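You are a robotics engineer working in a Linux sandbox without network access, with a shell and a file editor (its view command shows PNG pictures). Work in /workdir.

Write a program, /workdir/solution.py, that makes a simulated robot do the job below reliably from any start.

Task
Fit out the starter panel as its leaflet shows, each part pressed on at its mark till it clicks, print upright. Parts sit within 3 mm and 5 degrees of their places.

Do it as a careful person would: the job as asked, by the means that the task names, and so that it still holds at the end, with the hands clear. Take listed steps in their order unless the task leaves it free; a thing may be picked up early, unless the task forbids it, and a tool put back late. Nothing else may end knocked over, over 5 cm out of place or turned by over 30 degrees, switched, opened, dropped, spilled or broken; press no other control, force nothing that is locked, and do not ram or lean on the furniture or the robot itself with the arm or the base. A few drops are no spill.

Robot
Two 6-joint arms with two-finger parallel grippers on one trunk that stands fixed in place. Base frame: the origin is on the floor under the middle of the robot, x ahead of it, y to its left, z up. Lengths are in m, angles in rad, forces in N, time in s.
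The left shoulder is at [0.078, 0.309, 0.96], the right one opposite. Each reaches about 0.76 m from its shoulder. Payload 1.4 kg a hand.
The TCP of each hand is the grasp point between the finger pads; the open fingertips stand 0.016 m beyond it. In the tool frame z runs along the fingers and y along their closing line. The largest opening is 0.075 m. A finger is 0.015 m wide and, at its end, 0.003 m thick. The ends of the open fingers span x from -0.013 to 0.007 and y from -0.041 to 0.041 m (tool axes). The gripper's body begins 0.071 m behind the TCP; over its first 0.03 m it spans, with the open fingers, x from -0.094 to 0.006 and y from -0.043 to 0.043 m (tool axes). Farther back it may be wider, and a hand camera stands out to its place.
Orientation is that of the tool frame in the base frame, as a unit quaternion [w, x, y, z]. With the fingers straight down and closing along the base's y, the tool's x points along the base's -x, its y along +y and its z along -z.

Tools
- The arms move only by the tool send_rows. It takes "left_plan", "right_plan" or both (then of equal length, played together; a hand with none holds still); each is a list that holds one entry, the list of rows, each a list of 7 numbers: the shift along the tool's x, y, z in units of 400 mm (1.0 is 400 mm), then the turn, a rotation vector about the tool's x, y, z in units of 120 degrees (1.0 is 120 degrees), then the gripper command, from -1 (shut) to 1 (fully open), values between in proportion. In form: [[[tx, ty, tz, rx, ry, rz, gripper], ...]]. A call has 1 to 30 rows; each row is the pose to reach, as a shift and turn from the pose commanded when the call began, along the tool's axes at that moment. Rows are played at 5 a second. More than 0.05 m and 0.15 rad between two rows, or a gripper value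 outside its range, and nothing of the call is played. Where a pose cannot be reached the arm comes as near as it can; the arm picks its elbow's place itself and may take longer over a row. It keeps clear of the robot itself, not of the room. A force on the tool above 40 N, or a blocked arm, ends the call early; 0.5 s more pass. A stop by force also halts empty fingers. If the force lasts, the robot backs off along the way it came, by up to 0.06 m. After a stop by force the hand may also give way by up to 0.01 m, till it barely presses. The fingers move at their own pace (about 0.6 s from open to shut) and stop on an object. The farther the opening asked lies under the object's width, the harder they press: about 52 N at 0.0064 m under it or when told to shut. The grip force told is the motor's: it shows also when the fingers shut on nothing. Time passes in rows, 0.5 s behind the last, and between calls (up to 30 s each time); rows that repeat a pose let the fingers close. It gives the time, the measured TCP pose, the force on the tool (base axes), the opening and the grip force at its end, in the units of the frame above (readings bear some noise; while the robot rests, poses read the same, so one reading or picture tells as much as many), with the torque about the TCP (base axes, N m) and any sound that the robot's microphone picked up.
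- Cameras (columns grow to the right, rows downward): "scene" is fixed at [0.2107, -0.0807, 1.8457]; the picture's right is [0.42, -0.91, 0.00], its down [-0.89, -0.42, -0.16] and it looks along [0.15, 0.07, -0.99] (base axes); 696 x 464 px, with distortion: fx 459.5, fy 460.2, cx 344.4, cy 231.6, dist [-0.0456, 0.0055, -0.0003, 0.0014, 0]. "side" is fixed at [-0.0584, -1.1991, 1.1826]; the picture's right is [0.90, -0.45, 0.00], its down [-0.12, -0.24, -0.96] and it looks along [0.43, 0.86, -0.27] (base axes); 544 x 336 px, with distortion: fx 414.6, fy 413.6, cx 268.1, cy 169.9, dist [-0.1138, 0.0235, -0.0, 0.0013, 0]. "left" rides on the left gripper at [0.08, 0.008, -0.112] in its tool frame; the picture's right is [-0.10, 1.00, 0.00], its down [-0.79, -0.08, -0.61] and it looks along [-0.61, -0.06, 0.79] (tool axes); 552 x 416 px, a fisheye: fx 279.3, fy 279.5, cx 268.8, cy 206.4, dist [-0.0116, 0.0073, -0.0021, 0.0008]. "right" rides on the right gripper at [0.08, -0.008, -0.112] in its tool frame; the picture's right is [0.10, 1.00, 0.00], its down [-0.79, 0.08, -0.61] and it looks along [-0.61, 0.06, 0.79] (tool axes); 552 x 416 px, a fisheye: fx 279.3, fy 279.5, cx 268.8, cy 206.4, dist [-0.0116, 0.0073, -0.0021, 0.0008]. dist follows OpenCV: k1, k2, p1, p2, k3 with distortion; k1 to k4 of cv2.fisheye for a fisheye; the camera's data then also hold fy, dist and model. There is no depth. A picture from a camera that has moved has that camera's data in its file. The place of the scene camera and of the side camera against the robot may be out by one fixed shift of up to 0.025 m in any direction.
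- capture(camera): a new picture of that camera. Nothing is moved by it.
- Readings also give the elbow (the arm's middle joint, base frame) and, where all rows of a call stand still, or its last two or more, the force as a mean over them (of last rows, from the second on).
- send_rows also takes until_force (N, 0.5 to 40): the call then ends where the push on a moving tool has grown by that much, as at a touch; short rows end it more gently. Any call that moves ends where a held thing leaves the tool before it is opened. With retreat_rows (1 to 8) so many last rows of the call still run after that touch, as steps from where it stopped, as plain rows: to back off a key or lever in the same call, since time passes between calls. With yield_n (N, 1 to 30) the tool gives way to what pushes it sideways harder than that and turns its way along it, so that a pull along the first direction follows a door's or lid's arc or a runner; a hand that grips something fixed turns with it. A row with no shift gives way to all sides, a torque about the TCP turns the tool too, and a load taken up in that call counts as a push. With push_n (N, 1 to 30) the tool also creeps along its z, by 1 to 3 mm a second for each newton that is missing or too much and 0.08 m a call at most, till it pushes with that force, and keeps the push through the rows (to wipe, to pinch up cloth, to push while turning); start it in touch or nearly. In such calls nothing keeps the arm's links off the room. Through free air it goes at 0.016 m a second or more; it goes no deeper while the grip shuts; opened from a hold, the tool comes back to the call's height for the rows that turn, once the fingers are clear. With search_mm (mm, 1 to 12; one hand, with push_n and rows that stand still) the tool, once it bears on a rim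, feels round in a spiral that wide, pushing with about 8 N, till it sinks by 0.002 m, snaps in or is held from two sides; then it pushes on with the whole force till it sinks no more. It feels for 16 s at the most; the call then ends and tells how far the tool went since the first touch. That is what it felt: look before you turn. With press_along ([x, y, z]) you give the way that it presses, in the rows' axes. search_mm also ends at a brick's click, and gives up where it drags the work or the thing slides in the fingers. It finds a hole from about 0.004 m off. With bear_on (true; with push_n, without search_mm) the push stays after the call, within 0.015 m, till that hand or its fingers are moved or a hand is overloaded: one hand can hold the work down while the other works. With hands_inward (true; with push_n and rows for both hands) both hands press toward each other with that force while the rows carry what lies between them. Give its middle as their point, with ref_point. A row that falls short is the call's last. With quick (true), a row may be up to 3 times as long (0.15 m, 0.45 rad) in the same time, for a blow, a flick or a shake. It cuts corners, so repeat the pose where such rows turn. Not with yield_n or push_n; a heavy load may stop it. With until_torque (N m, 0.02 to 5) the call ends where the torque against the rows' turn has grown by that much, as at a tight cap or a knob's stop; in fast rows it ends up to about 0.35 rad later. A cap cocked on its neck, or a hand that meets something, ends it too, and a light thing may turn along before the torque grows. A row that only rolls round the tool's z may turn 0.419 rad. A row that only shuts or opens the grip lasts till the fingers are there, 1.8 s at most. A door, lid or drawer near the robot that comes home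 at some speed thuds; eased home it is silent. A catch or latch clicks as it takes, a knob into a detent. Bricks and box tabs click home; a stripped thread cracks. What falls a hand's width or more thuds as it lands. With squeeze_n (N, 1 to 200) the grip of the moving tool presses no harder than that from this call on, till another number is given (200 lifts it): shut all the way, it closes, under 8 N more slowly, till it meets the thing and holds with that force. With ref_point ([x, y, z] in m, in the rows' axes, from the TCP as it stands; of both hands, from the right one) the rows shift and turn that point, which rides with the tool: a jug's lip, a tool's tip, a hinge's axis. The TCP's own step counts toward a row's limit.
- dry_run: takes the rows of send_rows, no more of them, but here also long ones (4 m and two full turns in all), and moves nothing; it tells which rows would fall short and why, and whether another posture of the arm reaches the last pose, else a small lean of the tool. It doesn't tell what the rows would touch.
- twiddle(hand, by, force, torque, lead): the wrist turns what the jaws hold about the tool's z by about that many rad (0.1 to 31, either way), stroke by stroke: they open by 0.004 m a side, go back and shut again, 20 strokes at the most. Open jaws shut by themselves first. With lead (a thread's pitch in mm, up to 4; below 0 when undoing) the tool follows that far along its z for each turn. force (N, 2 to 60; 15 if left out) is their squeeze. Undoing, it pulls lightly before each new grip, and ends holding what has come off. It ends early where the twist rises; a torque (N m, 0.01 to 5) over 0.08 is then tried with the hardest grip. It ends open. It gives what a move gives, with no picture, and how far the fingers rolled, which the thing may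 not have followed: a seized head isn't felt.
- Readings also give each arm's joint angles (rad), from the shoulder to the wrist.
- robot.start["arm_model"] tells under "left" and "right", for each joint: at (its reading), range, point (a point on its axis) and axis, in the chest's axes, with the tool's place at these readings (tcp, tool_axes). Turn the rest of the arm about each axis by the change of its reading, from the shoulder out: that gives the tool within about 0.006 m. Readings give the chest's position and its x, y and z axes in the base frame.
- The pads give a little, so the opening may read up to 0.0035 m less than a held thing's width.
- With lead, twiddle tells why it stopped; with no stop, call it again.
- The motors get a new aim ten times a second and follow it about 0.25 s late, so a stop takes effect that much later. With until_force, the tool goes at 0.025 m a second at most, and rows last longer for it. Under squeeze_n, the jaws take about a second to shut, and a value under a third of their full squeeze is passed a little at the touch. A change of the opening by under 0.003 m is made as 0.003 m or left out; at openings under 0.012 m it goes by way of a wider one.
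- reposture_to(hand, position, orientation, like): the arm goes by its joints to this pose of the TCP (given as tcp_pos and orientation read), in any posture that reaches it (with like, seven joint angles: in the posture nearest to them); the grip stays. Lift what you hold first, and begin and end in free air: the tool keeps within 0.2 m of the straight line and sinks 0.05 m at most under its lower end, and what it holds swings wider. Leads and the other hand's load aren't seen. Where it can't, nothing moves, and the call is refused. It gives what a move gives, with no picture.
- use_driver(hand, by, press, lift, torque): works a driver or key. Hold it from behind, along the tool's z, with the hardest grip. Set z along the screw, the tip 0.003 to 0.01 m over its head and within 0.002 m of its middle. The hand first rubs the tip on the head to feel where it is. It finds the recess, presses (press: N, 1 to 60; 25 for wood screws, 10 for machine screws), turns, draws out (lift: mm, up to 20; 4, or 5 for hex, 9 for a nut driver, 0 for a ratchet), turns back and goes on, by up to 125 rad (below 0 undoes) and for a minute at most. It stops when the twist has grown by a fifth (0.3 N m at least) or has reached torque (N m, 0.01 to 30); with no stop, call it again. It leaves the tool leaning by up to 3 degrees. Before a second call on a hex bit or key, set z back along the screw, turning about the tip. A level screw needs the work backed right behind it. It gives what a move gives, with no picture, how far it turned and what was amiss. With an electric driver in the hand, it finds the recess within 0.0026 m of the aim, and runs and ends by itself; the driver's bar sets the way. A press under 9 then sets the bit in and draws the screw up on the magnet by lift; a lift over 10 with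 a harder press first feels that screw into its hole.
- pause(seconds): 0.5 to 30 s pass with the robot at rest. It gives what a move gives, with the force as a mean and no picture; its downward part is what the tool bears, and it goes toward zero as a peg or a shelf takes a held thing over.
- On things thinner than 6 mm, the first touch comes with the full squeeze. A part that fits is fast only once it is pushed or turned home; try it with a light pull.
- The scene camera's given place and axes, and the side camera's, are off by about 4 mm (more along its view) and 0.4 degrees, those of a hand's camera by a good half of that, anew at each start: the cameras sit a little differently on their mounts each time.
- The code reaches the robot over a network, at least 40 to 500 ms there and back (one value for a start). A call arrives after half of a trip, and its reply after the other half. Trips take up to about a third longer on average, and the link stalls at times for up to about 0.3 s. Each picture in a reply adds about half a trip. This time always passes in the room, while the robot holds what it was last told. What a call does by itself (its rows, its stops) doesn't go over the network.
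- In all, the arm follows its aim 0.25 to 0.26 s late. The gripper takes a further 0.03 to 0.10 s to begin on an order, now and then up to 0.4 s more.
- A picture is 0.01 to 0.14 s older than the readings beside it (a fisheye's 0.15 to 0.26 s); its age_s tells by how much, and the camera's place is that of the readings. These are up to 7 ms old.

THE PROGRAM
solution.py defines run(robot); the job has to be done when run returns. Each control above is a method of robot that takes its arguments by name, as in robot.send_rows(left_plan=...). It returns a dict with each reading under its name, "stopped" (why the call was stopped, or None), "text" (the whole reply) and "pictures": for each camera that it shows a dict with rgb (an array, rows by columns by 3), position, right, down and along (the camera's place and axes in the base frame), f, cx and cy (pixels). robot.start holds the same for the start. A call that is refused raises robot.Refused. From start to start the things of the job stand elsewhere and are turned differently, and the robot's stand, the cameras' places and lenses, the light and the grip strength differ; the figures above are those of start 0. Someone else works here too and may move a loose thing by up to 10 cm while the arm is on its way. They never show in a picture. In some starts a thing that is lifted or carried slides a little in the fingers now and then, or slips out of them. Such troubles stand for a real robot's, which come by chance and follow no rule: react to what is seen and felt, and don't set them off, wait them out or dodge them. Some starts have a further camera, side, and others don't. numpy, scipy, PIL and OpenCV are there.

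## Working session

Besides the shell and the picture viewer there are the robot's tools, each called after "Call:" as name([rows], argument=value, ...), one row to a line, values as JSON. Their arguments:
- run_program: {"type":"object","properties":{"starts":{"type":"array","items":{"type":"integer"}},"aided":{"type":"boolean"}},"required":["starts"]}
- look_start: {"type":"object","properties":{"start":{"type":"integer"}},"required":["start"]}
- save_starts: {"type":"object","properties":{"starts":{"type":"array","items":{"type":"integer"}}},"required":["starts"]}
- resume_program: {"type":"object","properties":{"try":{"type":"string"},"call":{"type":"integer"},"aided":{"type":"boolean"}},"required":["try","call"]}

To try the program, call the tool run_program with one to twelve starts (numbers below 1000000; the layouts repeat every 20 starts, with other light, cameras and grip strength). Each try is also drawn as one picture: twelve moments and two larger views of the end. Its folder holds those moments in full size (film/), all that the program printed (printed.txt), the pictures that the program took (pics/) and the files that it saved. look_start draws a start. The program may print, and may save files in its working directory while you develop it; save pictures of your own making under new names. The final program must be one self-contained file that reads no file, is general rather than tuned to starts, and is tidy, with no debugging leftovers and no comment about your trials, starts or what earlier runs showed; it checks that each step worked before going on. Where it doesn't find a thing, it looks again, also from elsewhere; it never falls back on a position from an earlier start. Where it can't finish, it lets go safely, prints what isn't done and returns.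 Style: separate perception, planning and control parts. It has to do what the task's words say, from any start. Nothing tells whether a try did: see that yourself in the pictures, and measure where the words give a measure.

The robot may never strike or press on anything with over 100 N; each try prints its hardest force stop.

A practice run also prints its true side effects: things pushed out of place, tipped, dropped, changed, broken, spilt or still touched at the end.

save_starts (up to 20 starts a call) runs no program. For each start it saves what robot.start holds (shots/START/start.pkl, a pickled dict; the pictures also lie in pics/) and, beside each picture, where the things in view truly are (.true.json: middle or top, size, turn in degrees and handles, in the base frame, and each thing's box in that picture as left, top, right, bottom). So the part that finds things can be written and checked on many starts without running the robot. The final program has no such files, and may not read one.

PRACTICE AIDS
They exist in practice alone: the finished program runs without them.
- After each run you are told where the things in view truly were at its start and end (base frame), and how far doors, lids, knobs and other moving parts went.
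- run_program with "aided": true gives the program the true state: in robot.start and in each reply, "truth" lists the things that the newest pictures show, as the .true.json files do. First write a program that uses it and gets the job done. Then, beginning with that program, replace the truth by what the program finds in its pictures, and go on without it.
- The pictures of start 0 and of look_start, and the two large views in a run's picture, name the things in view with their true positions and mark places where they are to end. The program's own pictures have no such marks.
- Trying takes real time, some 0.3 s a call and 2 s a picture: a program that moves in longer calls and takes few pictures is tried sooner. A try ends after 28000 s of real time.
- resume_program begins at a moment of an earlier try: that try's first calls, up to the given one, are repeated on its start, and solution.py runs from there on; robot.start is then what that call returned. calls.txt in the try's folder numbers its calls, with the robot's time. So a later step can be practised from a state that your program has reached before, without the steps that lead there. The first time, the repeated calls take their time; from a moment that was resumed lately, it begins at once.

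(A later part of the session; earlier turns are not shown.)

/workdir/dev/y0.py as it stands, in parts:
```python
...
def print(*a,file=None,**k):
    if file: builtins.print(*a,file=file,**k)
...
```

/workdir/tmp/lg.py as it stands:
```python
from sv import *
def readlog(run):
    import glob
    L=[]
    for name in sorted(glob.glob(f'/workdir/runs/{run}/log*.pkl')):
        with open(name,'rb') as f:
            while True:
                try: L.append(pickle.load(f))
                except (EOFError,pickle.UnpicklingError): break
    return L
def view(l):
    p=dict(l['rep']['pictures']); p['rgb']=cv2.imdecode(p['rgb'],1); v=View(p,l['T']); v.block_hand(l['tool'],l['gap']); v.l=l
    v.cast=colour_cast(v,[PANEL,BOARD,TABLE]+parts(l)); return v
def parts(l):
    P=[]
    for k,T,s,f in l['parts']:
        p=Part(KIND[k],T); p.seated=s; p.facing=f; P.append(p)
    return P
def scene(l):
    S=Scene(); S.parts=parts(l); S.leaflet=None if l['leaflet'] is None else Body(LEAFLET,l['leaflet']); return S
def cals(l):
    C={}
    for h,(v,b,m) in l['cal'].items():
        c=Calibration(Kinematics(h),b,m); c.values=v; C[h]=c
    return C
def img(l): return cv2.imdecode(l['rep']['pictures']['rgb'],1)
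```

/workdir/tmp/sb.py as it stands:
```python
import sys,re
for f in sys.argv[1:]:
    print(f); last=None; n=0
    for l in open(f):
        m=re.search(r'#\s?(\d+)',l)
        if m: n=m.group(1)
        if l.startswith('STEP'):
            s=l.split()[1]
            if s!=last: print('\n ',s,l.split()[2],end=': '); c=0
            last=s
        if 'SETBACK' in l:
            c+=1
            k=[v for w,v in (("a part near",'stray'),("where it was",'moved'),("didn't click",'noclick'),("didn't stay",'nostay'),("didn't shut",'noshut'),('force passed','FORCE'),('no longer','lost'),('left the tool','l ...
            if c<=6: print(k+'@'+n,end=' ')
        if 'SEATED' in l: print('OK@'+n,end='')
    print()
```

```bash
cd /workdir/tmp && python q6.py ../runs/016* ../runs/015*; cat q6.py; grep -h -E "pull|RELOCATE" ../runs/016*/out.txt | cut -c1-160 | head -70
```

```text
_start54 0:-0.2,-0,-0/0/0 1:-1.0,-0,-0/0/0 2:-1.2,-0,-0/0/0 3:-1.7,-0,-0/0/0 4:-0.8,-0,-0/0/0 5:0.3,-0,-0/1/1 6:-0.2,-0,-1/0/0 7:0.2,-0,-1/0/0 8:0.1,1,-0/0/1 9:-0.5,-0,-0/0/1 10:-1.1,-0,-0/0/1 11:-1.7,-0,-0/0/1 12:-1.3,-0,-0/0/0 13:-1.6,-0,1/-1/1 14:-0.2,1,-0/0/0 15:-0.8,0,-0/-1/0
_start55 0:-1.2,-0,-0/0/0 1:0.0,-0,-0/0/0 2:-0.2,-0,-0/0/0 3:-0.7,-0,-0/0/0 4:-0.8,-0,-0/0/0 5:-0.7,-0,-0/0/0 6:-0.2,-0,-1/0/0 7:0.2,-0,-1/0/0 8:0.1,-0,-0/1/1 9:-0.5,-0,-0/0/0 10:-1.1,-0,-0/0/0 11:-0.7,-0,-0/0/1 12:-1.3,-0,-0/-1/1 13:-0.6,-0,-0/0/0 14:-0.2,0,-0/0/0 15:-0.8,-0,-0/-1/0
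_start56 0:-1.2,-0,-0/0/0 1:0.0,-0,-0/-1/0 2:0.8,-0,-0/0/1 3:-0.7,-0,-0/0/0 4:-0.8,-0,-0/0/0 5:-0.7,-0,-0/0/0 6:-0.2,-0,-1/0/0 7:0.2,-0,-1/0/0 8:0.1,-0,-0/0/0 9:-0.5,-0,-0/0/0 10:-1.1,-0,-0/0/0 11:-1.7,-0,-0/0/1 12:0.7,-0,-0/0/0 13:- 14:-0.2,0,-0/0/0 15:-0.8,-1,-0/0/2
_start57 0:-1.2,-0,-0/0/0 1:-1.0,-0,-0/0/0 2:-1.2,-0,-0/0/0 3:-1.7,-0,-0/0/0 4:-0.8,-0,-0/0/0 5:-0.7,-0,-0/0/1 6:-0.2,-0,-1/0/0 7:-0.8,-0,-1/0/0 8:-0.9,-0,-0/0/0 9:-1.5,-0,-0/-1/1 10:-2.1,-0,-0/0/1 11:-1.7,-0,-0/0/0 12:-1.3,-0,-0/1/0 13:-0.6,-0,1/-1/1 14:-0.2,0,-0/0/0 15:0.2,1,-0/0/2
_start58 0:-0.2,-0,-0/1/0 1:0.0,-0,-0/0/0 2:-0.2,-0,-0/0/0 3:-0.7,-0,-0/0/0 4:-0.8,-0,-0/0/0 5:-0.7,-0,-0/-1/0 6:-0.2,-0,-1/0/0 7:0.2,-0,-1/0/0 8:0.1,-0,-0/0/0 9:-0.5,-0,-0/0/0 10:-0.1,-0,-0/0/0 11:-0.7,-0,-0/0/0 12:-1.3,-0,-0/0/0 13:-0.6,-0,-0/0/1 14:-0.2,0,-0/0/0 15:-0.8,0,-0/0/1
_start59 0:-0.2,-0,-0/0/0 1:0.0,-0,-0/0/0 2:-1.2,-0,-0/0/0 3:-1.7,-0,-0/0/0 4:-0.8,-0,-0/0/0 5:0.3,-0,-0/0/0 6:-1.2,-0,-1/0/0 7:0.2,-0,-1/0/0 8:0.1,-0,-0/1/0 9:0.5,-0,-0/-1/0 10:-0.1,-0,-0/-1/1 11:-0.7,-0,-0/-1/0 12:-0.3,-0,-0/0/0 13:-0.6,-0,1/-1/1 14:-1.2,0,-0/0/0 15:-1.8,0,-0/0/2
_start60 0:-1.2,-0,-0/0/0 1:1.0,-0,-0/0/0 2:-0.2,-0,-0/0/0 3:-0.7,-0,-0/0/0 4:-0.8,-0,-0/0/0 5:-1.7,1,1/0/1 6:-1.2,-0,-1/0/0 7:-1.8,-0,-1/0/0 8:-1.9,1,-0/0/1 9:0.5,-0,-0/0/0 10:-0.1,1,-0/-1/1 11:0.3,-0,-0/2/0 12:0.7,-0,-0/0/0 13:0.4,1,1/1/1 14:-1.2,1,-0/1/0 15:-0.8,-0,-0/0/1
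_start63 0:-1.2,-0,-0/0/0 1:-1.0,-0,-0/0/0 2:-0.2,-0,-0/0/0 3:-0.7,-0,-0/0/0 4:-0.8,-0,-0/0/0 5:0.3,-0,-0/-1/0 6:-0.2,-0,-1/0/0 7:-0.8,1,-1/0/1 8:-0.9,-0,-0/0/1 9:-1.5,-0,-0/0/0 10:-2.1,-0,-0/0/0 11:-1.7,-0,-0/0/1 12:-2.3,-0,-0/0/0 13:-1.6,-0,-0/1/0 14:-0.2,0,-0/0/0 15:-0.8,0,2/0/2
_start65 0:-0.2,-0,-0/0/0 1:-1.0,-0,-0/0/0 2:-1.2,1,-0/0/1 3:-1.7,1,-0/0/1 4:-0.8,-0,-0/0/0 5:0.3,-0,-0/0/1 6:-0.2,-0,-1/0/0 7:-0.8,1,-1/0/1 8:-0.9,-0,-0/0/1 9:-1.5,-0,-0/0/1 10:-1.1,-0,-0/0/0 11:0.3,-0,-0/0/1 12:-0.3,-0,-0/0/0 13:-0.6,-0,-0/0/1 14:-0.2,0,-0/0/0 15:-0.8,0,-0/0/1
_start68 0:- 1:- 2:- 3:- 4:- 5:- 6:- 7:- 8:- 9:- 10:- 11:- 12:- 13:- 14:- 15:-
_start71 0:-1.2,-0,-0/0/0 1:-1.0,-0,-0/1/0 2:-2.2,-0,-0/0/0 3:-2.7,-0,-0/0/0 4:-0.8,-0,-0/0/0 5:-0.7,-0,-0/0/0 6:-1.2,-0,-1/0/0 7:-0.8,-0,-1/0/0 8:-0.9,-0,-0/0/0 9:-1.5,-0,-0/-1/1 10:-2.1,-0,-0/-1/0 11:-2.7,-0,-0/0/0 12:-0.3,-0,-0/-1/0 13:-0.6,-0,-0/0/1 14:-1.2,0,-0/0/0 15:-1.8,0,-0/-1/2
_start73 0:-1.2,-0,-0/0/0 1:-1.0,-0,-0/1/0 2:-0.2,-0,-0/0/0 3:-0.7,-0,-0/0/0 4:-0.8,-0,-0/0/0 5:-0.7,-0,-0/0/0 6:-1.2,-0,-1/0/0 7:-0.8,-0,-1/0/0 8:1.1,-0,-0/0/0 9:0.5,-0,-0/0/0 10:-0.1,-0,-0/0/0 11:-0.7,-0,-0/0/0 12:-0.3,-0,-0/-1/1 13:-0.6,-0,-0/-1/0 14:-1.2,0,-0/0/0 15:-0.8,0,-0/-1/1
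_start42 0:- 1:- 2:- 3:-1.7,-0,-0/0/1 4:-0.8,-0,-0/0/0 5:-0.7,-0,-0/-1/0 6:- 7:0.2,-0,-1/0/0 8:0.1,-0,-0/0/0 9:-0.5,-0,-0/1/0 10:-1.1,-0,-0/1/0 11:-0.7,-0,-0/0/0 12:0.7,-0,-0/1/1 13:0.4,-0,1/1/1 14:- 15:-0.8,0,-0/0/0
_start44 0:- 1:- 2:- 3:-0.7,-0,-0/0/0 4:-0.8,-0,-0/0/0 5:-0.7,-0,1/-1/1 6:- 7:-0.8,-0,-1/0/0 8:-0.9,-0,-0/1/0 9:0.5,-0,-0/0/0 10:-0.1,-0,-0/0/0 11:0.3,-0,-0/0/1 12:0.7,-0,-0/0/0 13:0.4,-0,-0/0/0 14:- 15:-0.8,0,-0/0/0
_start45 0:- 1:- 2:- 3:- 4:- 5:- 6:- 7:- 8:- 9:- 10:- 11:- 12:- 13:- 14:- 15:-
_start46 0:- 1:- 2:- 3:-1.7,-0,-0/0/0 4:0.2,-0,-0/-1/0 5:0.3,-0,1/-1/1 6:- 7:1.2,-0,-1/0/0 8:0.1,-0,-0/0/0 9:-0.5,-0,-0/0/0 10:-1.1,-0,-0/0/0 11:-1.7,-0,-0/0/1 12:-0.3,-0,-0/1/1 13:0.4,-0,-0/0/1 14:- 15:0.2,0,-0/0/0
_start48 0:- 1:- 2:- 3:- 4:- 5:- 6:- 7:- 8:- 9:- 10:- 11:- 12:- 13:- 14:- 15:-
_start49 0:- 1:- 2:- 3:-1.7,-0,-0/0/0 4:0.2,-0,-0/0/0 5:1.3,-0,-0/0/0 6:- 7:-0.8,-0,-1/0/0 8:-0.9,-0,-0/0/1 9:0.5,-0,-0/0/0 10:0.9,-0,-0/0/1 11:0.3,-0,-0/0/1 12:-0.3,-0,-0/0/0 13:-0.6,-0,-0/0/0 14:- 15:-1.8,0,1/0/4
_start50 0:- 1:- 2:- 3:0.3,-0,-0/0/0 4:0.2,-0,-0/0/0 5:-0.7,-0,-0/0/0 6:- 7:-0.8,-0,-1/0/0 8:0.1,-0,-0/0/0 9:0.5,-0,-0/1/0 10:0.9,-0,-0/0/1 11:1.3,-0,-0/0/0 12:0.7,-0,-0/0/0 13:0.4,-0,-0/0/0 14:- 15:0.2,0,-0/0/0
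_start51 0:- 1:- 2:- 3:- 4:-0.8,-0,-0/0/0 5:-0.7,-0,2/0/2 6:- 7:-0.8,-0,-1/1/0 8:-0.9,-0,-0/0/2 9:-1.5,-0,-0/0/0 10:- 11:- 12:- 13:- 14:- 15:-
_start52 0:- 1:- 2:- 3:-0.7,-0,-0/1/0 4:0.2,-0,-0/0/0 5:1.3,-0,-0/0/0 6:- 7:- 8:-0.9,-0,-0/1/0 9:-0.5,-0,-0/0/0 10:-1.1,-0,-0/0/1 11:-0.7,-0,-0/0/1 12:0.7,-0,-0/0/1 13:0.4,-0,1/0/1 14:- 15:0.2,0,-0/0/1
_start53 0:- 1:- 2:- 3:-0.7,-0,-0/0/0 4:- 5:0.3,-0,-0/0/0 6:- 7:-0.8,-0,-1/0/0 8:0.1,-0,-0/0/0 9:0.5,-0,-0/0/1 10:-0.1,-0,-0/0/0 11:0.3,-0,-0/0/1 12:0.7,-0,-0/0/1 13:1.4,-0,-0/0/1 14:- 15:-
from lg import *
for s in sys.argv[1:]:
    L=readlog(s.split('/')[-1]); c=[t for t in L[0]['rep']['truth'] if t['name']=='rail contactor'][0]['centre']; W=pose(about(Z,-90),(c[0]+.055,c[1]-.185,.7368)); o=[]
    tr=[l for l in L if len(l['rep'].get('truth',[]))>=14][-1]['rep']['truth']
    for i,st in enumerate(STEPS[:-1]):
        d,t=min([(apply(inverse(W),t['centre'])-apply(st.seat,st.kind.shape.middle),t) for t in tr if NAMES.get(t['name']) is st.kind] or [(np.ones(3),0)],key=lambda x:np.linalg.norm(x[0]))
        o.append('%d:%.1f,%.0f,%.0f/%d/%s'%(i,*(d*1000),(t['yaw']+90+90)%180-90,t.get('tilt')) if np.linalg.norm(d)<.005 else '%d:-'%i)
    print(s[-8:],*o)
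f0.4 f2.2   RELOCATE [-2.3  0.9  0.6 -1.9  0.2 -8.7]
  RELOCATE [ -1.7   0.5   0.    0.   -0.  -12.4]
f1.6    pull 15 rose 16.3
f1.2 f3.6   RELOCATE [ 1.6 -1.8 -0.3 -6.3 -0.7 16.5]
  RELOCATE [ 1.6 -1.5  1.1 -1.7  0.1 16.8]
f2.6    pull 15 rose 15.2
f3.7    pull 15 rose 16.5
f2.5 f2.5   RELOCATE [ 3.1 -1.  -2.6 -7.9 -1.4 -6.5]
  RELOCATE [-0.1  5.4  4.8 -5.3 -0.7 -7.7]
f0.5    pull 15 rose 14.6
f1.3    pull 15 rose 13.9
f0.9    pull 15 rose 14.2
f1.6    pull 15 rose 13.5
f0.7 f0.6   RELOCATE [-0.7 -4.4 -1.6 -7.4  2.7 -8.9]
  RELOCATE [ 0.2 -5.8 -2.5 -3.7 -1.8 -8.2]
f1.5    pull 15 rose 13.8
f1.3 f2.3   RELOCATE [  0.4   2.9  -0.5  -0.2   0.1 -15.6]
  RELOCATE [  0.9   1.9  -1.6  -6.4  -2.9 -18.9]
f1.5 f2.7   RELOCATE [-2.9  2.7 -2.2 -5.1  2.2 18.8]
  RELOCATE [-3.   0.5 -0.7 -6.3 -0.7 17.5]
f1.3   RELOCATE [-1.9  2.2 -1.1 -2.6  0.1  7.5]
  RELOCATE [-3.4 -0.1 -3.  -6.4 -1.   8.2]
f0.9    pull 15 rose 14.8
f11.1    pull 15 rose 4.1
f22.9    pull 28 rose 5.3
f0.5    pull 15 rose 15.4
f1.1 f0.9   RELOCATE [ 0.4 -3.  -3.4 -5.1  1.9  5.2]
  RELOCATE [ 1.1 -3.4 -2.6 -3.5 -4.1  4.6]
f2.3    pull 15 rose 13.5
f11.9    pull 15 rose 3.2
f23.7    pull 28 rose 4.4
f2.0 f1.8   RELOCATE [ 0.2  4.3  0.9 -5.4  0.7 18.1]
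  RELOCATE [-1.4  3.7 -1.4 -5.7 -2.6 19.5]
f13.0    pull 15 rose 2.1
f24.2    pull 28 rose 4.0
f3.9 f2.1   RELOCATE [ 1.1  2.2 -2.1 -4.5  1.8 13.9]
  RELOCATE [ 1.4  0.8 -2.3 -7.2 -3.9  8.9]
f1.7 f0.9   RELOCATE [-2.7 -0.  -1.5 -8.2  4.1 24.2]
  RELOCATE [-1.9 -0.8 -1.4 -4.7 -1.6 23. ]
f1.6 f3.1   RELOCATE [ 1.4 -3.7 -1.8 -3.9  1.5 21.6]
  RELOCATE [ 0.2 -5.6 -2.1 -9.1 -0.8 20.7]
```

```bash
cd /workdir && awk '/^STEP 15/{f=1} /^STEP 16/{f=0} f' runs/016_start63/out.txt | cut -c1-220 | tail -40; grep -l "pull 28" runs/016*/out.txt; grep -h -B14 -A3 "pull 28" runs/016*/out.txt | cut -c1-200
```

```text
f1.0 1.2    gap 26.1 of 26.6
f0.9     #1094 m0.88 e3.2      load ['0.84', '0.85', '0.78'] [-0.2 -0.1 -0.1 -0.   3.6 -0.8]
   then False 6.6 [-300.    45.    -7.8] z [ 0.7  0.1 -0.7]
f1.3 f0.6 0.8     #1099 m0.83 e2.0   at [-0.4 -0.5  1.9  0.3  1.   6.1] 2.0
f0.8     #1105 m0.67 e1.2      confirm orange relay 0.75 moved 1.8 2.1
STEP 15 orange relay left press cost 3.7 at [-297.7   39.8   12.9] up [-0.  0.  1.] z [-0. -0. -1.] pad [ 0.   0.  19.4] y [0. 1. 0.] # 1105 cpu 217 min 48
f2.5     #1108 m0.92 e2.2      confirm orange relay 0.59 moved 1.0 1.7
f1.4 1.5     #1110 m0.98 e1.7      confirm orange relay 0.46 moved 10.2 1.6
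f2.2 2.1 2.2 0.9    gap 26.1 of 26.6
f2.2     #1116 m0.92 e0.4      load ['0.38', '0.68', '0.79'] [ 1.7 -0.  -3.8 -0.6  8.5 -0.2]
   then True 3.7 [41.8 72.  24.2] z [ 0. -0. -1.]
f3.3     #1118 m0.83 e2.9      load ['0.76', '0.84', '0.89'] [ 1.1 -0.  -1.2 -0.4  2.8  1. ]
      confirm relay socket 0.80 moved 0.6 0.7
   goal [-0.  -0.2  0.   0.   0.  11.5] leeway inf
f0.6 0.7     #1120 m0.73 e2.0   at [-1.3  0.9  0.6  2.   1.1  2.8] 1.7
f1.6 1.2 0.6 1.0 0.7 0.5     #1126 m0.80 e0.8   at [0.3 0.4 1.  5.2 0.6 4. ] 0.3
   low [-1.  -1.   1.7 -7.2 10.5  4.1]
   F12 [0.5 1.4 2.8 1.5 5.2 4.1]
   F18 [-0.3  3.2  0.9  3.7  4.2  4.4]
   F25 [0.6 2.5 0.3 2.6 4.7 3. ]
   F31 [ 1.1  2.5 -0.4  2.3  5.9  1.1]
    #1135 m0.77 e2.8   stuck [-1.   1.9  2.4 -4.4  9.8  0.6] bias 0.0
f2.3    pull 15 rose 13.5
f3.8     #1138 m0.85 e1.5      load ['0.84', '0.84', '0.86'] [ 0.   0.  -0.1 -0.4  2.2 -0.3]
      confirm relay socket 0.82 moved 0.2 0.2
   goal [ 0.2 -0.2  0.   0.   0.  10.4] leeway inf
f2.3 2.3     #1140 m0.85 e1.6   at [-1.8 -2.7  2.  -3.9 -0.4  0.8] 3.8
f2.6 1.2 0.3     #1143 m0.80 e1.2   at [-0.9  0.4 -0.1  0.9 -1.2  3.4] 1.0
1.2 1.0 1.0 1.0 0.4     #1148 m0.85 e0.8   at [-0.7 -0.4  0.4 -1.3 -0.8 -1. ] 1.0
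0.4     #1149 m0.85 e0.8   at [-0.9 -0.5  0.4 -1.9 -0.8 -3.4] 1.2
   low [-0.8 -0.1  4.  -6.3  2.3 -5.3]
   F12 [  1.8  -0.2   4.4 -10.4 -12.8  -5.7]
   F18 [  2.2  -0.2   0.4 -12.9 -15.1  -4.5]
   F25 [  2.5   0.1  -0.5 -13.3 -16.2  -3.7]
   F31 [  2.7   0.5  -4.2 -11.5 -14.8  -4.5]
    #1159 m0.82 e0.8   stuck [  2.1  -0.2  -1.7 -13.7 -15.5  -6.3] bias 1.5
f11.9    pull 15 rose 3.2
f23.7    pull 28 rose 4.4
f1.9     #1165 m0.82 e1.2      confirm orange relay 0.71 moved 0.9 0.5
   SEATED orange relay [-0.7  0.2 -0.  -0.3  1.3  1.4]
runs/016_start63/out.txt
runs/016_start68/out.txt
f1.7 1.6    gap 49.0 of 49.8
f1.1     #848 m0.97 e0.8      load ['0.74', '0.75', '0.75'] [-0.5 -0.1 -0.1 -3.2 -9.5  2.3]
   then True 3.8 [ 63.3 -72.    0.4] z [-0. -0. -1.]
f3.1     #851 m0.84 e1.1      load ['0.74', '0.74', '0.74'] [-0.   0.  -0.1  0.4  4.   0. ]
   goal [-0.3  0.   0.   0.   0.   0. ] leeway 0.6
f1.0 0.9     #853 m0.82 e0.6   at [-1.7  0.1 -0.4 -4.  -1.1  3.2] 1.7
2.5 1.1 0.6     #856 m0.84 e0.7   at [ 0.2  0.8  0.4  0.2  5.8 -6.3] 0.7
   low [-0.6  0.   3.  -9.1 16.3 -6.2]
   F12 [ 0.9  0.4  3.4 -7.6  9.4 -6.8]
   F18 [  0.9  -0.5  -1.4 -11.2  11.9  -9.1]
   F25 [  1.4  -0.3  -2.3  -9.3  12.3 -10.4]
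   F31 [  1.2  -0.1  -2.7 -10.3  11.7  -8.3]
    #865 m0.85 e1.0   stuck [ -0.2  -0.3  -0.8 -11.1  15.   -7.5] bias 0.0
f11.1    pull 15 rose 4.1
f22.9    pull 28 rose 5.3
f0.6     #871 m0.85 e1.4      confirm green terminal 0.63 moved 0.6 0.4
   SEATED green terminal [-0.1  0.5 -0.1 -1.5  5.6  5.3]
STEP 13 end stop right down cost 23.7 at [ 333.3 -152.5   -2.9] up [-1. -0. -0.] z [ 0.1 -0.2 -1. ] pad [-4.8  0.  16. ] y [-0. -1.  0.] # 871 cpu 186 min 37
--
f3.8     #1138 m0.85 e1.5      load ['0.84', '0.84', '0.86'] [ 0.   0.  -0.1 -0.4  2.2 -0.3]
      confirm relay socket 0.82 moved 0.2 0.2
   goal [ 0.2 -0.2  0.   0.   0.  10.4] leeway inf
f2.3 2.3     #1140 m0.85 e1.6   at [-1.8 -2.7  2.  -3.9 -0.4  0.8] 3.8
f2.6 1.2 0.3     #1143 m0.80 e1.2   at [-0.9  0.4 -0.1  0.9 -1.2  3.4] 1.0
1.2 1.0 1.0 1.0 0.4     #1148 m0.85 e0.8   at [-0.7 -0.4  0.4 -1.3 -0.8 -1. ] 1.0
0.4     #1149 m0.85 e0.8   at [-0.9 -0.5  0.4 -1.9 -0.8 -3.4] 1.2
   low [-0.8 -0.1  4.  -6.3  2.3 -5.3]
   F12 [  1.8  -0.2   4.4 -10.4 -12.8  -5.7]
   F18 [  2.2  -0.2   0.4 -12.9 -15.1  -4.5]
   F25 [  2.5   0.1  -0.5 -13.3 -16.2  -3.7]
   F31 [  2.7   0.5  -4.2 -11.5 -14.8  -4.5]
    #1159 m0.82 e0.8   stuck [  2.1  -0.2  -1.7 -13.7 -15.5  -6.3] bias 1.5
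f11.9    pull 15 rose 3.2
f23.7    pull 28 rose 4.4
f1.9     #1165 m0.82 e1.2      confirm orange relay 0.71 moved 0.9 0.5
   SEATED orange relay [-0.7  0.2 -0.  -0.3  1.3  1.4]
STEP 16 duct cover left press cost 9.0 at [-253.3 -148.3   -2.7] up [-0.  0.  1.] z [-0.1 -0.  -1. ] pad [0.  0.  9.2] y [0. 1. 0.] # 1165 cpu 219 min 51
--
f1.0     #437 m0.80 e1.0      load ['0.73', '0.73', '0.73'] [-0.2  0.   0.1  2.4 -1.7 -0.9]
   then True 5.9 [-61.8 -72.    0.4] z [-0.  -0.3 -1. ]
f4.0     #439 m0.88 e1.0      load ['0.69', '0.69', '0.69'] [ 0.1 -0.1 -0.3  2.4 -1.2 -0.3]
   goal [-0.3  0.   0.   0.   0.   0. ] leeway 0.3
f4.0 4.2 2.4     #442 m0.87 e1.8   at [  2.5   0.1  -3.2  -0.3 -10.3 -11.3] 4.1
f1.7 2.1 2.1 1.0 1.4 0.9 0.5     #449 m0.87 e1.1   at [ 0.3  0.7 -0.  -1.7 -2.1 -0.1] 0.8
0.9 1.0 0.7 1.0 0.8     #454 m0.87 e0.9   at [ 0.3  0.6 -0.1 -2.4 -1.2  2. ] 0.7
   low [  1.6  -0.1   4.2 -11.   -8.5   2.6]
   F12 [ 1.4  1.1  5.7 -7.6 -7.6  1.5]
   F18 [  0.7  -1.4   2.9 -15.2  -7.5   3.3]
   F25 [  1.1  -2.    2.3 -15.2 -11.9   3.5]
   F31 [  1.4  -3.    0.3 -18.3 -13.4   1.6]
    #464 m0.87 e1.9   stuck [ 0.4  0.1  1.1 -6.8 -3.3  2. ] bias 0.0
f13.0    pull 15 rose 2.1
f24.2    pull 28 rose 4.0
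f1.8     #470 m0.86 e1.7      confirm contactor 0.68 moved 0.9 0.8
   SEATED contactor [ -0.3   0.2   0.7  -0.2 -13.3  -1.8]
STEP 7 overload relay right down cost 8.9 at [422.8  77.3   5.9] up [ 1. -0.  0.] z [ 0.  0. -1.] pad [ 0.   0.  58.9] y [ 0. -1. -0.] # 470 cpu 83 min 23
```

```bash
cd /workdir/tmp && cat q4.py q3.py sh.py; python sb.py ../runs/016*/out.txt | awk '/out.txt/{print} /\?|reach|moved|nostay|noshut/{print}' | cut -c1-150 | tail -45
```

```text
from lg import *
np.set_printoptions(precision=1,formatter={'float':lambda x:'%5.1f'%x})
def world(L):
    c=[t for t in L[0]['rep']['truth'] if t['name']=='rail contactor'][0]['centre']
    E=[t for l in L[-40:] for t in l['rep'].get('truth',[]) if t['name']=='rail contactor']
    return pose(about(Z,-90),(c[0]+.055,c[1]-.185,.7368))
def trace(L,a,b):
    last=None
    for l in L[:b+1]:
        if 'step' in l: step=STEPS[l['step']]
        if 'held_T' in l: last=l
        if l['n']<a or last is None: continue
        seat=step.seat; h=last['cam']; c=cals(last)[h]; T=last['held_T']; r=l['rep']
        tr=[t for t in r.get('truth',[]) if NAMES.get(t['name']) is step.kind]
        t=min(tr,key=lambda t:np.linalg.norm(apply(inverse(W),t['centre'])-apply(T,step.kind.shape.middle))) if tr else None
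        TR=['true',(apply(inverse(W),t['centre'])-apply(seat,step.kind.shape.middle))*1000,t.get('yaw'),t.get('tilt')] if t else []
        if 'T' in l:
            print(l['n'],'  seen',(T[:3,3]-seat[:3,3])*1000,*TR,r.get('heard','')); continue
        e=l.get('follow') or l.get('nudge'); q=e[4] if e else np.delete(r[h+'_joint angles'],2)
        T=last['tool']@inverse(c.tool(last['q'],0,last['torques']))@c.tool(q,0,l['tq'])@inverse(last['tool'])@T
        J=c.jacobian(q,apply(inverse(last['tool']),last['held_T'][:3,3]))[:3]
        print(l['n'],'f' if 'follow' in l else 'n' if 'nudge' in l else ' ','read',(T[:3,3]-seat[:3,3])*1000,*TR,'ask %.0f'%(l['tq']@np.linalg.pinv(J))[2],'Fz %.0f'%r[h+'_wrist_force'][2],r.get('heard',''),(r['stopped'] or '')[:50])
if __name__=='__main__':
  for s in sys.argv[1:]:
    if 'start' in s:
        L=readlog(s); W=world(L); continue
    trace(L,*map(int,s.split(','))); print()
import sys,re,pickle,numpy as np
def vec(s): return np.array(s.split(),float)
def attempts(run):
    A=[]; cur=None; n=0
    for l in open(run+'/out.txt'):
        m=re.search(r'#(\d+)',l)
        if m: n=int(m.group(1))
        m=re.search(r"load \['([\d.]+)",l)
        if m: lm=float(m.group(1))
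        if l.startswith('STEP'): w=l.split(); step=int(w[1]); hand='L' if ' left ' in l else 'R'; cur=None; k=0
        m=re.search(r'then True (\S+) .* z \[(.*?)\]',l)
        if m: z=vec(m.group(2))
        m=re.search(r'goal \[(.*?)\] leeway (\S+)',l)
        if m: goal=vec(m.group(1)); lee=float(m.group(2))
        m=re.search(r' at \[(.*?)\] ([\d.]+)$',l)
        if m and not l.startswith('STEP'): at=float(m.group(2)); atv=vec(m.group(1))
        m=re.search(r' low \[(.*?)\]',l)
        if m: cur=dict(run=run,step=step,hand=hand,n=n,z=z,at=at,atv=atv,low=vec(m.group(1)),F=[],ok=False,goal=goal,k=k,lm=lm,lee=lee); A.append(cur); k+=1
        m=re.search(r' F(\d+) \[(.*?)\]',l)
        if m and cur: cur['F'].append(vec(m.group(2)))
        if 'variant' in l and cur: cur['v']='True' in l
        m=re.search(r'stuck \[(.*?)\] bias (\S+)',l)
        if m and cur: cur['stuck']=vec(m.group(1)); cur['bias']=float(m.group(2))
        if ('click at' in l or 'SEATED' in l) and cur: cur['ok']=True
        m=re.search(r'SEATED.*\[(.*?)\]',l)
        if m and cur: cur['end']=vec(m.group(1))
    return A
def show(a):
    F=a['F']; s=' '.join('%.1f,%.1f,%.0f'%tuple(f[:3]) for f in F)
    print('%2d%s%d #%d z(%.1f,%.1f) g%.1f l%.1f at%.1f m%.2f low %.1f,%.1f,%.0f| %s r(%d,%d,%d) %s'%(a['step'],a['hand'],a['k'],a['n'],*a['z'][:2],a['goal'][0],a['lee'],a['at'],a['lm'],*a['low'][:3],s,*(F[-1] if F else a['low'])[3:],'OK %.1f,%.1f'%tuple(a.get('end',[9,9])[:2]) if a['ok'] else 'no %s b%s'%(a.get('stuck',np.zeros(3))[:3],a.get('bias'))),'BA'[not a.get('v')])
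if __name__=='__main__':
    bad='-b' in sys.argv; st=[int(x) for a in sys.argv if a[:2]=='-s' for x in a[2:].split(',')]
    runs=[a for a in sys.argv[1:] if a[0]!='-']
    if '-t' in sys.argv:
        for run in runs:
            A=attempts(run); print(run[-7:],' '.join('%d%s:%d'%(s,[a for a in A if a['step']==s][-1]['hand'],sum(a['step']==s for a in A)) for s in sorted({a['step'] for a in A})))
    else:
      for run in runs:
        print(run)
        for a in attempts(run):
            if bad and a['ok'] or st and a['step'] not in st: continue
            show(a)
from lg import *
# usage: run n[,n...] : pictures with overlay of load (or all parts)
def pic(l,ov=True,crop=None,scale=1):
    v=view(l); P=parts(l); B=[P[l['load']]] if l['load'] is not None else P
    if crop is None: crop=(0,0,552,416)
    if ov and B: return overlay(v,B,[PANEL]+[p for p in P if p not in B],crop,scale)
    x,y,w,h=crop; return cv2.resize(img(l)[y:y+h,x:x+w],None,fx=scale,fy=scale,interpolation=cv2.INTER_CUBIC)
if __name__=='__main__':
    ims=[];lab=[]; crop=None; scale=1; cols=3
    for a in sys.argv[1:]:
        if a=='z': crop=(156,110,240,240); scale=1.6; cols=4; continue
        if 'start' in a: L=readlog(a); continue
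        for n in a.split(','):
            ov=not n.endswith('r'); n=int(n.strip('r'))
            while 'T' not in L[n]: n+=1
            ims.append(pic(L[n],ov,crop,scale)); lab.append(n)
    mont(ims,min(cols,len(ims)),labels=lab)
../runs/016_start54/out.txt
  5 end: moved@293 OK@374
../runs/016_start55/out.txt
  9 grey: ?@798 OK@884
  11 blue: nostay@983 OK@1043
  14 contact: ?@1213 OK@1275
../runs/016_start56/out.txt
  0 wide: ?@143 OK@212
  3 timer: ?@584 OK@635
  11 blue: reach@1208 OK@1303
../runs/016_start57/out.txt
  8 grey: ?@655 
  13 end: ?@1128 OK@1180
../runs/016_start58/out.txt
  0 wide: noshut@77 OK@188
  1 narrow: ?@217 OK@264
  4 relay: ?@521 OK@649
  13 end: reach@1092 OK@1176
../runs/016_start59/out.txt
  4 relay: moved@401 OK@494
../runs/016_start60/out.txt
  0 wide: ?@84 ?@136 OK@186
  1 narrow: ?@222 OK@288
  2 narrow: ?@342 OK@477
  3 timer: ?@512 OK@623
  7 overload: moved@813 OK@863
  8 grey: reach@863 reach@878 OK@970
../runs/016_start63/out.txt
../runs/016_start65/out.txt
  9 grey: ?@615 ?@649 
../runs/016_start68/out.txt
../runs/016_start71/out.txt
  2 narrow: ?@163 OK@207
  15 orange: noshut@959 OK@1022
../runs/016_start73/out.txt
  15 orange: noshut@1127 OK@1198
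```

```bash
cd /workdir/tmp && python q4.py 016_start63 1149,1166 857,872 | cut -c1-160; grep -h SETBACK ../runs/016*/out.txt | sed 's/.*SETBACK//' | cut -c1-120 | sort | uniq -c | sort -rn
```

```text
1149   seen [ -1.0   0.6   9.0] true [ -3.8   1.0  11.5] 90.0 1 
1150 n read [ -0.7   0.2   6.9] true [ -3.8   1.0  11.5] 90.0 1 ask 0 Fz 3  
1151 n read [ -1.0  -0.2   4.0] true [ -3.8   0.0   8.5] 90.0 1 ask 0 Fz 3  
1152   read [  2.4  -2.3   3.5] true [ -0.8   0.0   6.5] 90.0 2 ask 0 Fz -2  
1153   read [  3.1  -1.2   4.4] true [ -0.8   0.0   7.5] 90.0 2 ask 0 Fz -0  
1154 n read [  3.7  -1.2   0.4] true [ -0.8   0.0   4.5] 90.0 2 ask -12 Fz 11  
1155 n read [  4.0  -0.9  -0.5] true [ -0.8   0.0   4.5] 90.0 2 ask -18 Fz 17  
1156 n read [  3.8  -0.3  -4.1] true [ -0.8   0.0   1.5] 90.0 2 ask -25 Fz 23  
1157 n read [  2.8  -1.3  -6.3] true [ -0.8   0.0   1.5] 90.0 2 ask -31 Fz 30  
1158 n read [  2.9  -0.5  -2.0] true [ -0.8   0.0   1.5] 90.0 2 ask 0 Fz 4  
1159   seen [ -1.0   0.6   9.0] true [ -0.8   0.0   1.5] 90.0 2 
1160 f read [  0.8  -0.5   1.2] true [ -0.8   0.0   1.5] 90.0 2 ask 0 Fz -9  
1161 f read [  1.1  -1.1   2.4] true [ -0.8   0.0   1.5] 90.0 2 ask 0 Fz -13  
1162 n read [  2.4  -0.8  -0.5] true [ -0.8   0.0   1.5] 90.0 2 ask 0 Fz -3  
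1163   read [  1.5  -1.6  -0.7] true [ -0.8   0.0   1.5] 90.0 2 ask 0 Fz -1  
1164 f read [  1.3   0.1  50.9] true [ -0.8   0.0   1.5] 90.0 2 ask 0 Fz -3  
1165   seen [ 40.8  72.6  11.6] 
1166   read [-217.6 -64.8  55.6] ask 0 Fz -0  

857 n read [ -0.7  -0.1   2.9] true [ -1.3  -0.0   3.7] 90.0 1 ask 0 Fz 1  
858   read [  1.3  -1.3   3.5] true [ -1.3  -0.0   3.7] 90.0 1 ask 0 Fz 1  
859   read [  1.9  -0.3   3.4] true [ -1.3  -0.0   3.7] 90.0 1 ask 0 Fz -1  
860 n read [  1.0  -0.6  -1.4] true [ -1.3  -0.0  -0.3] 90.0 1 ask -12 Fz 9  
861 n read [  1.0  -0.0  -2.2] true [ -1.3  -0.0  -0.3] 90.0 1 ask -18 Fz 19  
862 n read [  1.1  -0.1  -2.6] true [ -1.3  -0.0  -0.3] 90.0 1 ask -25 Fz 24  
863 n read [ -0.7  -0.8  -3.9] true [ -1.3  -0.0  -0.3] 90.0 1 ask -31 Fz 29  
864 n read [  0.8  -0.1  -1.4] true [ -1.3  -0.0  -0.3] 90.0 1 ask 0 Fz 3  
865   seen [  1.1   1.7   9.8] true [ -1.3  -0.0  -0.3] 90.0 1 
866 f read [ -0.5   0.8   2.7] true [ -1.3  -0.0   1.7] 90.0 1 ask 0 Fz -10  
867 f read [ -0.7   0.9   3.8] true [ -1.3  -0.0   1.7] 90.0 1 ask 0 Fz -15  
868 n read [ -0.5   0.4   1.6] true [ -1.3  -0.0   1.7] 90.0 1 ask 0 Fz -4  
869   read [ -0.2   1.2   0.8] true [ -1.3  -0.0   1.7] 90.0 1 ask 0 Fz -1  
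870 f read [ -2.1   1.1  51.4] true [ -1.3  -0.0   1.7] 90.0 1 ask 0 Fz -3  
871   seen [-10.2   1.7   9.8] true [-13.6 144.0  -0.4] -91.0 0 
872   read [-428.9 -22.6 252.1] true [-13.6 144.0  -0.4] -91.0 0 ask 0 Fz -1  

      4  something is in the way of the right hand
      2  the right arm fell short: out of reach
      2  the left arm fell short: stopped in row 3 (left hand): the force on the tool passed its limit at 40 N (the readings are
      2  the left arm fell short: out of reach
      2  the fingers didn't shut on the orange relay as they should
      2  something is in the way of the left hand
      1  the wide breaker has slid in the fingers
      1  the wide breaker doesn't show in the hand as it was taken
      1  the timer doesn't show in the hand as it was taken
      1  the relay socket isn't where it was
      1  the relay socket can't be taken that way after all
      1  the overload relay isn't where it was
      1  the narrow breaker doesn't show in the hand as it was taken
      1  the left arm fell short: stopped in row 9 (left hand): the held thing left the tool; the commanded pose is now the meas
      1  the left arm fell short: stopped in row 5 (left hand): the force on the tool passed its limit at 40 N (the readings are
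      1  the grey terminal can't be taken that way after all
      1  the fingers didn't shut on the wide breaker as they should
      1  the end stop isn't where it was
      1  the end stop didn't click
      1  the contact block can't be taken that way after all
      1  the blue terminal didn't stay as it was set down
```

```bash
cd /workdir/tmp && grep -h -E "!!|^STEP.*press" ../runs/016_start63/out.txt | sed 's/.*!!/   !!/' | cut -c1-130; cat > t1.py <<'E'
from lg import *
L=readlog(sys.argv[1]); name=sys.argv[2]; a=int(sys.argv[3]); last=None
for l in L[a:]:
    for t in l['rep'].get('truth',[]):
        if name in t['name']:
            cur=(t['name'],tuple(t['centre']),t.get('yaw'),t.get('tilt'))
            if cur!=last: print(l['n'],l['kind'],cur,l['rep'].get('heard','')); last=cur
E
python t1.py 016_start63 green 850 | head -30; python t1.py 016_start63 orange 1125 | head -40;  python t1.py 016_start68 'rail contactor' 454 | head
```

```text
STEP 0 wide breaker left press cost 3.1 at [-224.1   57.9   29.5] up [ 0. -0.  1.] z [ 0.1  0.  -1. ] pad [ 0.   0.  56.6] y [ 0. 
   !! 121 {'heard': 'snap'} None
STEP 1 narrow breaker left press cost 4.8 at [-325.5   64.9   30. ] up [0. 0. 1.] z [ 0.  0. -1.] pad [ 4.3  0.  56.6] y [0. 1. 0.
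   !! 163 {'heard': 'snap'} None
STEP 2 narrow breaker left press cost 5.0 at [-325.5  -55.1   29.4] up [-0.  0.  1.] z [-0.  0. -1.] pad [ 4.3  0.  56.6] y [0. 1.
   !! 202 {'heard': 'snap'} None
STEP 3 timer left press cost 4.7 at [-237.6   56.    27.2] up [ 0. -0.  1.] z [-0.  0. -1.] pad [ 0.   0.  56.3] y [0. 1. 0.] # 26
   !! 294 {'heard': 'snap'} None
STEP 4 relay socket left press cost 4.1 at [-262.2  -55.1    6.9] up [-0.  0.  1.] z [-0.  0. -1.] pad [ 0.   0.  13.2] y [ 0. -1.
   !! 332 {'heard': 'snap'} None
STEP 5 end stop right press cost 8.8 at [329.4   9.9   8.4] up [-0. -0.  1.] z [-0.4 -0.  -0.9] pad [-4.8  0.  27.9] y [0. 1. 0.] 
   !! 397 {'heard': 'snap'} None
STEP 6 contactor left press cost 2.9 at [-184.9  -55.1   32. ] up [-0.  0.  1.] z [-0.  0. -1.] pad [ 0.   0.  63.9] y [-1. -0.  0
   !! 425 {'heard': 'snap'} None
STEP 7 overload relay right press cost 6.1 at [180.   80.3  28.6] up [0. 0. 1.] z [-0.3  0.  -1. ] pad [12.9  0.  58.9] y [ 0. -1.
   !! 499 {'heard': 'snap'} None
STEP 8 grey terminal left press cost 4.7 at [164.8 -95.1  13.5] up [-0.  0.  1.] z [-0.1  0.  -1. ] pad [ 3.6  0.  21.1] y [0. 1. 
STEP 8 grey terminal left press cost 4.4 at [-223.1   37.6   13.4] up [ 0. -0.  1.] z [-0.1 -0.  -1. ] pad [-3.6  0.  21.2] y [ 0.
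   !! 551 {'heard': 'snap'} None
STEP 9 grey terminal left press cost 4.1 at [-297.5  -34.3   13.4] up [-0. -0.  1.] z [ 0.1 -0.  -1. ] pad [-3.6  0.  21.2] y [ 0.
   !! 625 {'heard': 'snap'} None
STEP 10 grey terminal left press cost 4.8 at [-294.5  -32.7   13.3] up [-0. -0.  1.] z [-0. -0. -1.] pad [ 5.9  0.  21.1] y [0. 1.
   !! 694 {'heard': 'snap'} None
STEP 11 blue terminal left press cost 4.5 at [-299.   -33.8   13.5] up [-0.  0.  1.] z [-0.  0. -1.] pad [ 3.6  0.  21.1] y [0. 1.
   !! 785 {'heard': 'pop'} None
   !! 788 {'heard': 'snap'} None
STEP 12 green terminal left press cost 4.6 at [-297.3  -32.8   13.3] up [-0.  0.  1.] z [-0. -0. -1.] pad [ 3.6  0.  21.1] y [0. 1
STEP 13 end stop left press cost 5.1 at [-297.3  -34.4    8.5] up [-0.  0.  1.] z [-0. -0. -1.] pad [ 4.8  0.  19.4] y [0. 1. 0.] 
   !! 961 {'heard': 'snap'} None
STEP 14 contact block right press cost 6.5 at [391.3 108.5   4.8] up [ 0.1 -0.1  1. ] z [ 0.1  0.3 -1. ] pad [ 0.   0.  19.3] y [ 
   !! 1076 {'heard': 'snap'} None
STEP 15 orange relay left press cost 3.7 at [-297.7   39.8   12.9] up [-0.  0.  1.] z [-0. -0. -1.] pad [ 0.   0.  19.4] y [0. 1. 
STEP 16 duct cover left press cost 9.0 at [-253.3 -148.3   -2.7] up [-0.  0.  1.] z [-0.1 -0.  -1. ] pad [0.  0.  9.2] y [0. 1. 0.
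   !! 1187 {'heard': 'snap'} None
850 send_rows ('green terminal', (0.32, 0.03, 0.807), 89.0, 1) 
852 send_rows ('green terminal', (0.321, 0.036, 0.773), 90.0, 0) 
854 send_rows ('green terminal', (0.323, 0.037, 0.769), 90.0, 1) 
857 send_rows ('green terminal', (0.321, 0.038, 0.762), 90.0, 1) 
860 send_rows ('green terminal', (0.321, 0.038, 0.758), 90.0, 1) 
866 send_rows ('green terminal', (0.321, 0.038, 0.76), 90.0, 1) 
938 send_rows ('green terminal', (0.321, 0.039, 0.76), 90.0, 1) 
940 send_rows ('green terminal', (0.321, 0.039, 0.758), 90.0, 0) 
1125 send_rows ('orange relay', (0.466, 0.06, 0.794), 91.0, 1) 
1127 send_rows ('orange relay', (0.464, 0.062, 0.788), 91.0, 0) 
1128 send_rows ('orange relay', (0.467, 0.062, 0.788), 91.0, 1) 
1132 send_rows ('orange relay', (0.467, 0.062, 0.788), 91.0, 0) 
1136 send_rows ('orange relay', (0.466, 0.062, 0.799), 91.0, 0) 
1137 send_rows ('orange relay', (0.466, 0.053, 0.832), 90.0, 1) 
1139 send_rows ('orange relay', (0.462, 0.058, 0.801), 91.0, 1) 
1141 send_rows ('orange relay', (0.467, 0.061, 0.796), 91.0, 1) 
1142 send_rows ('orange relay', (0.466, 0.062, 0.794), 91.0, 1) 
1144 send_rows ('orange relay', (0.467, 0.062, 0.794), 91.0, 1) 
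1145 send_rows ('orange relay', (0.466, 0.062, 0.794), 91.0, 1) 
1146 send_rows ('orange relay', (0.466, 0.062, 0.793), 91.0, 1) 
1147 send_rows ('orange relay', (0.466, 0.062, 0.793), 90.0, 1) 
1151 send_rows ('orange relay', (0.465, 0.062, 0.79), 90.0, 1) 
1152 send_rows ('orange relay', (0.465, 0.059, 0.788), 90.0, 2) 
1153 send_rows ('orange relay', (0.465, 0.059, 0.789), 90.0, 2) 
1154 send_rows ('orange relay', (0.465, 0.059, 0.786), 90.0, 2) 
1156 send_rows ('orange relay', (0.465, 0.059, 0.783), 90.0, 2) 
454 capture ('rail contactor', (0.322, 0.062, 0.786), -90.0, 0) 
455 send_rows ('rail contactor', (0.321, 0.062, 0.784), -90.0, 0) 
456 send_rows ('rail contactor', (0.321, 0.062, 0.783), -90.0, 0) 
459 send_rows ('rail contactor', (0.321, 0.062, 0.78), -90.0, 1) 
460 send_rows ('rail contactor', (0.321, 0.062, 0.78), -90.0, 0) 
461 send_rows ('rail contactor', (0.321, 0.062, 0.778), -90.0, 0) 
466 send_rows ('rail contactor', (0.321, 0.063, 0.779), -90.0, 2) 
541 send_rows ('rail contactor', (0.321, 0.061, 0.779), -90.0, 1) 
751 send_rows ('rail contactor', (0.321, 0.062, 0.779), -90.0, 1) snap
800 capture ('rail contactor', (0.321, 0.062, 0.778), -90.0, 1) 
```

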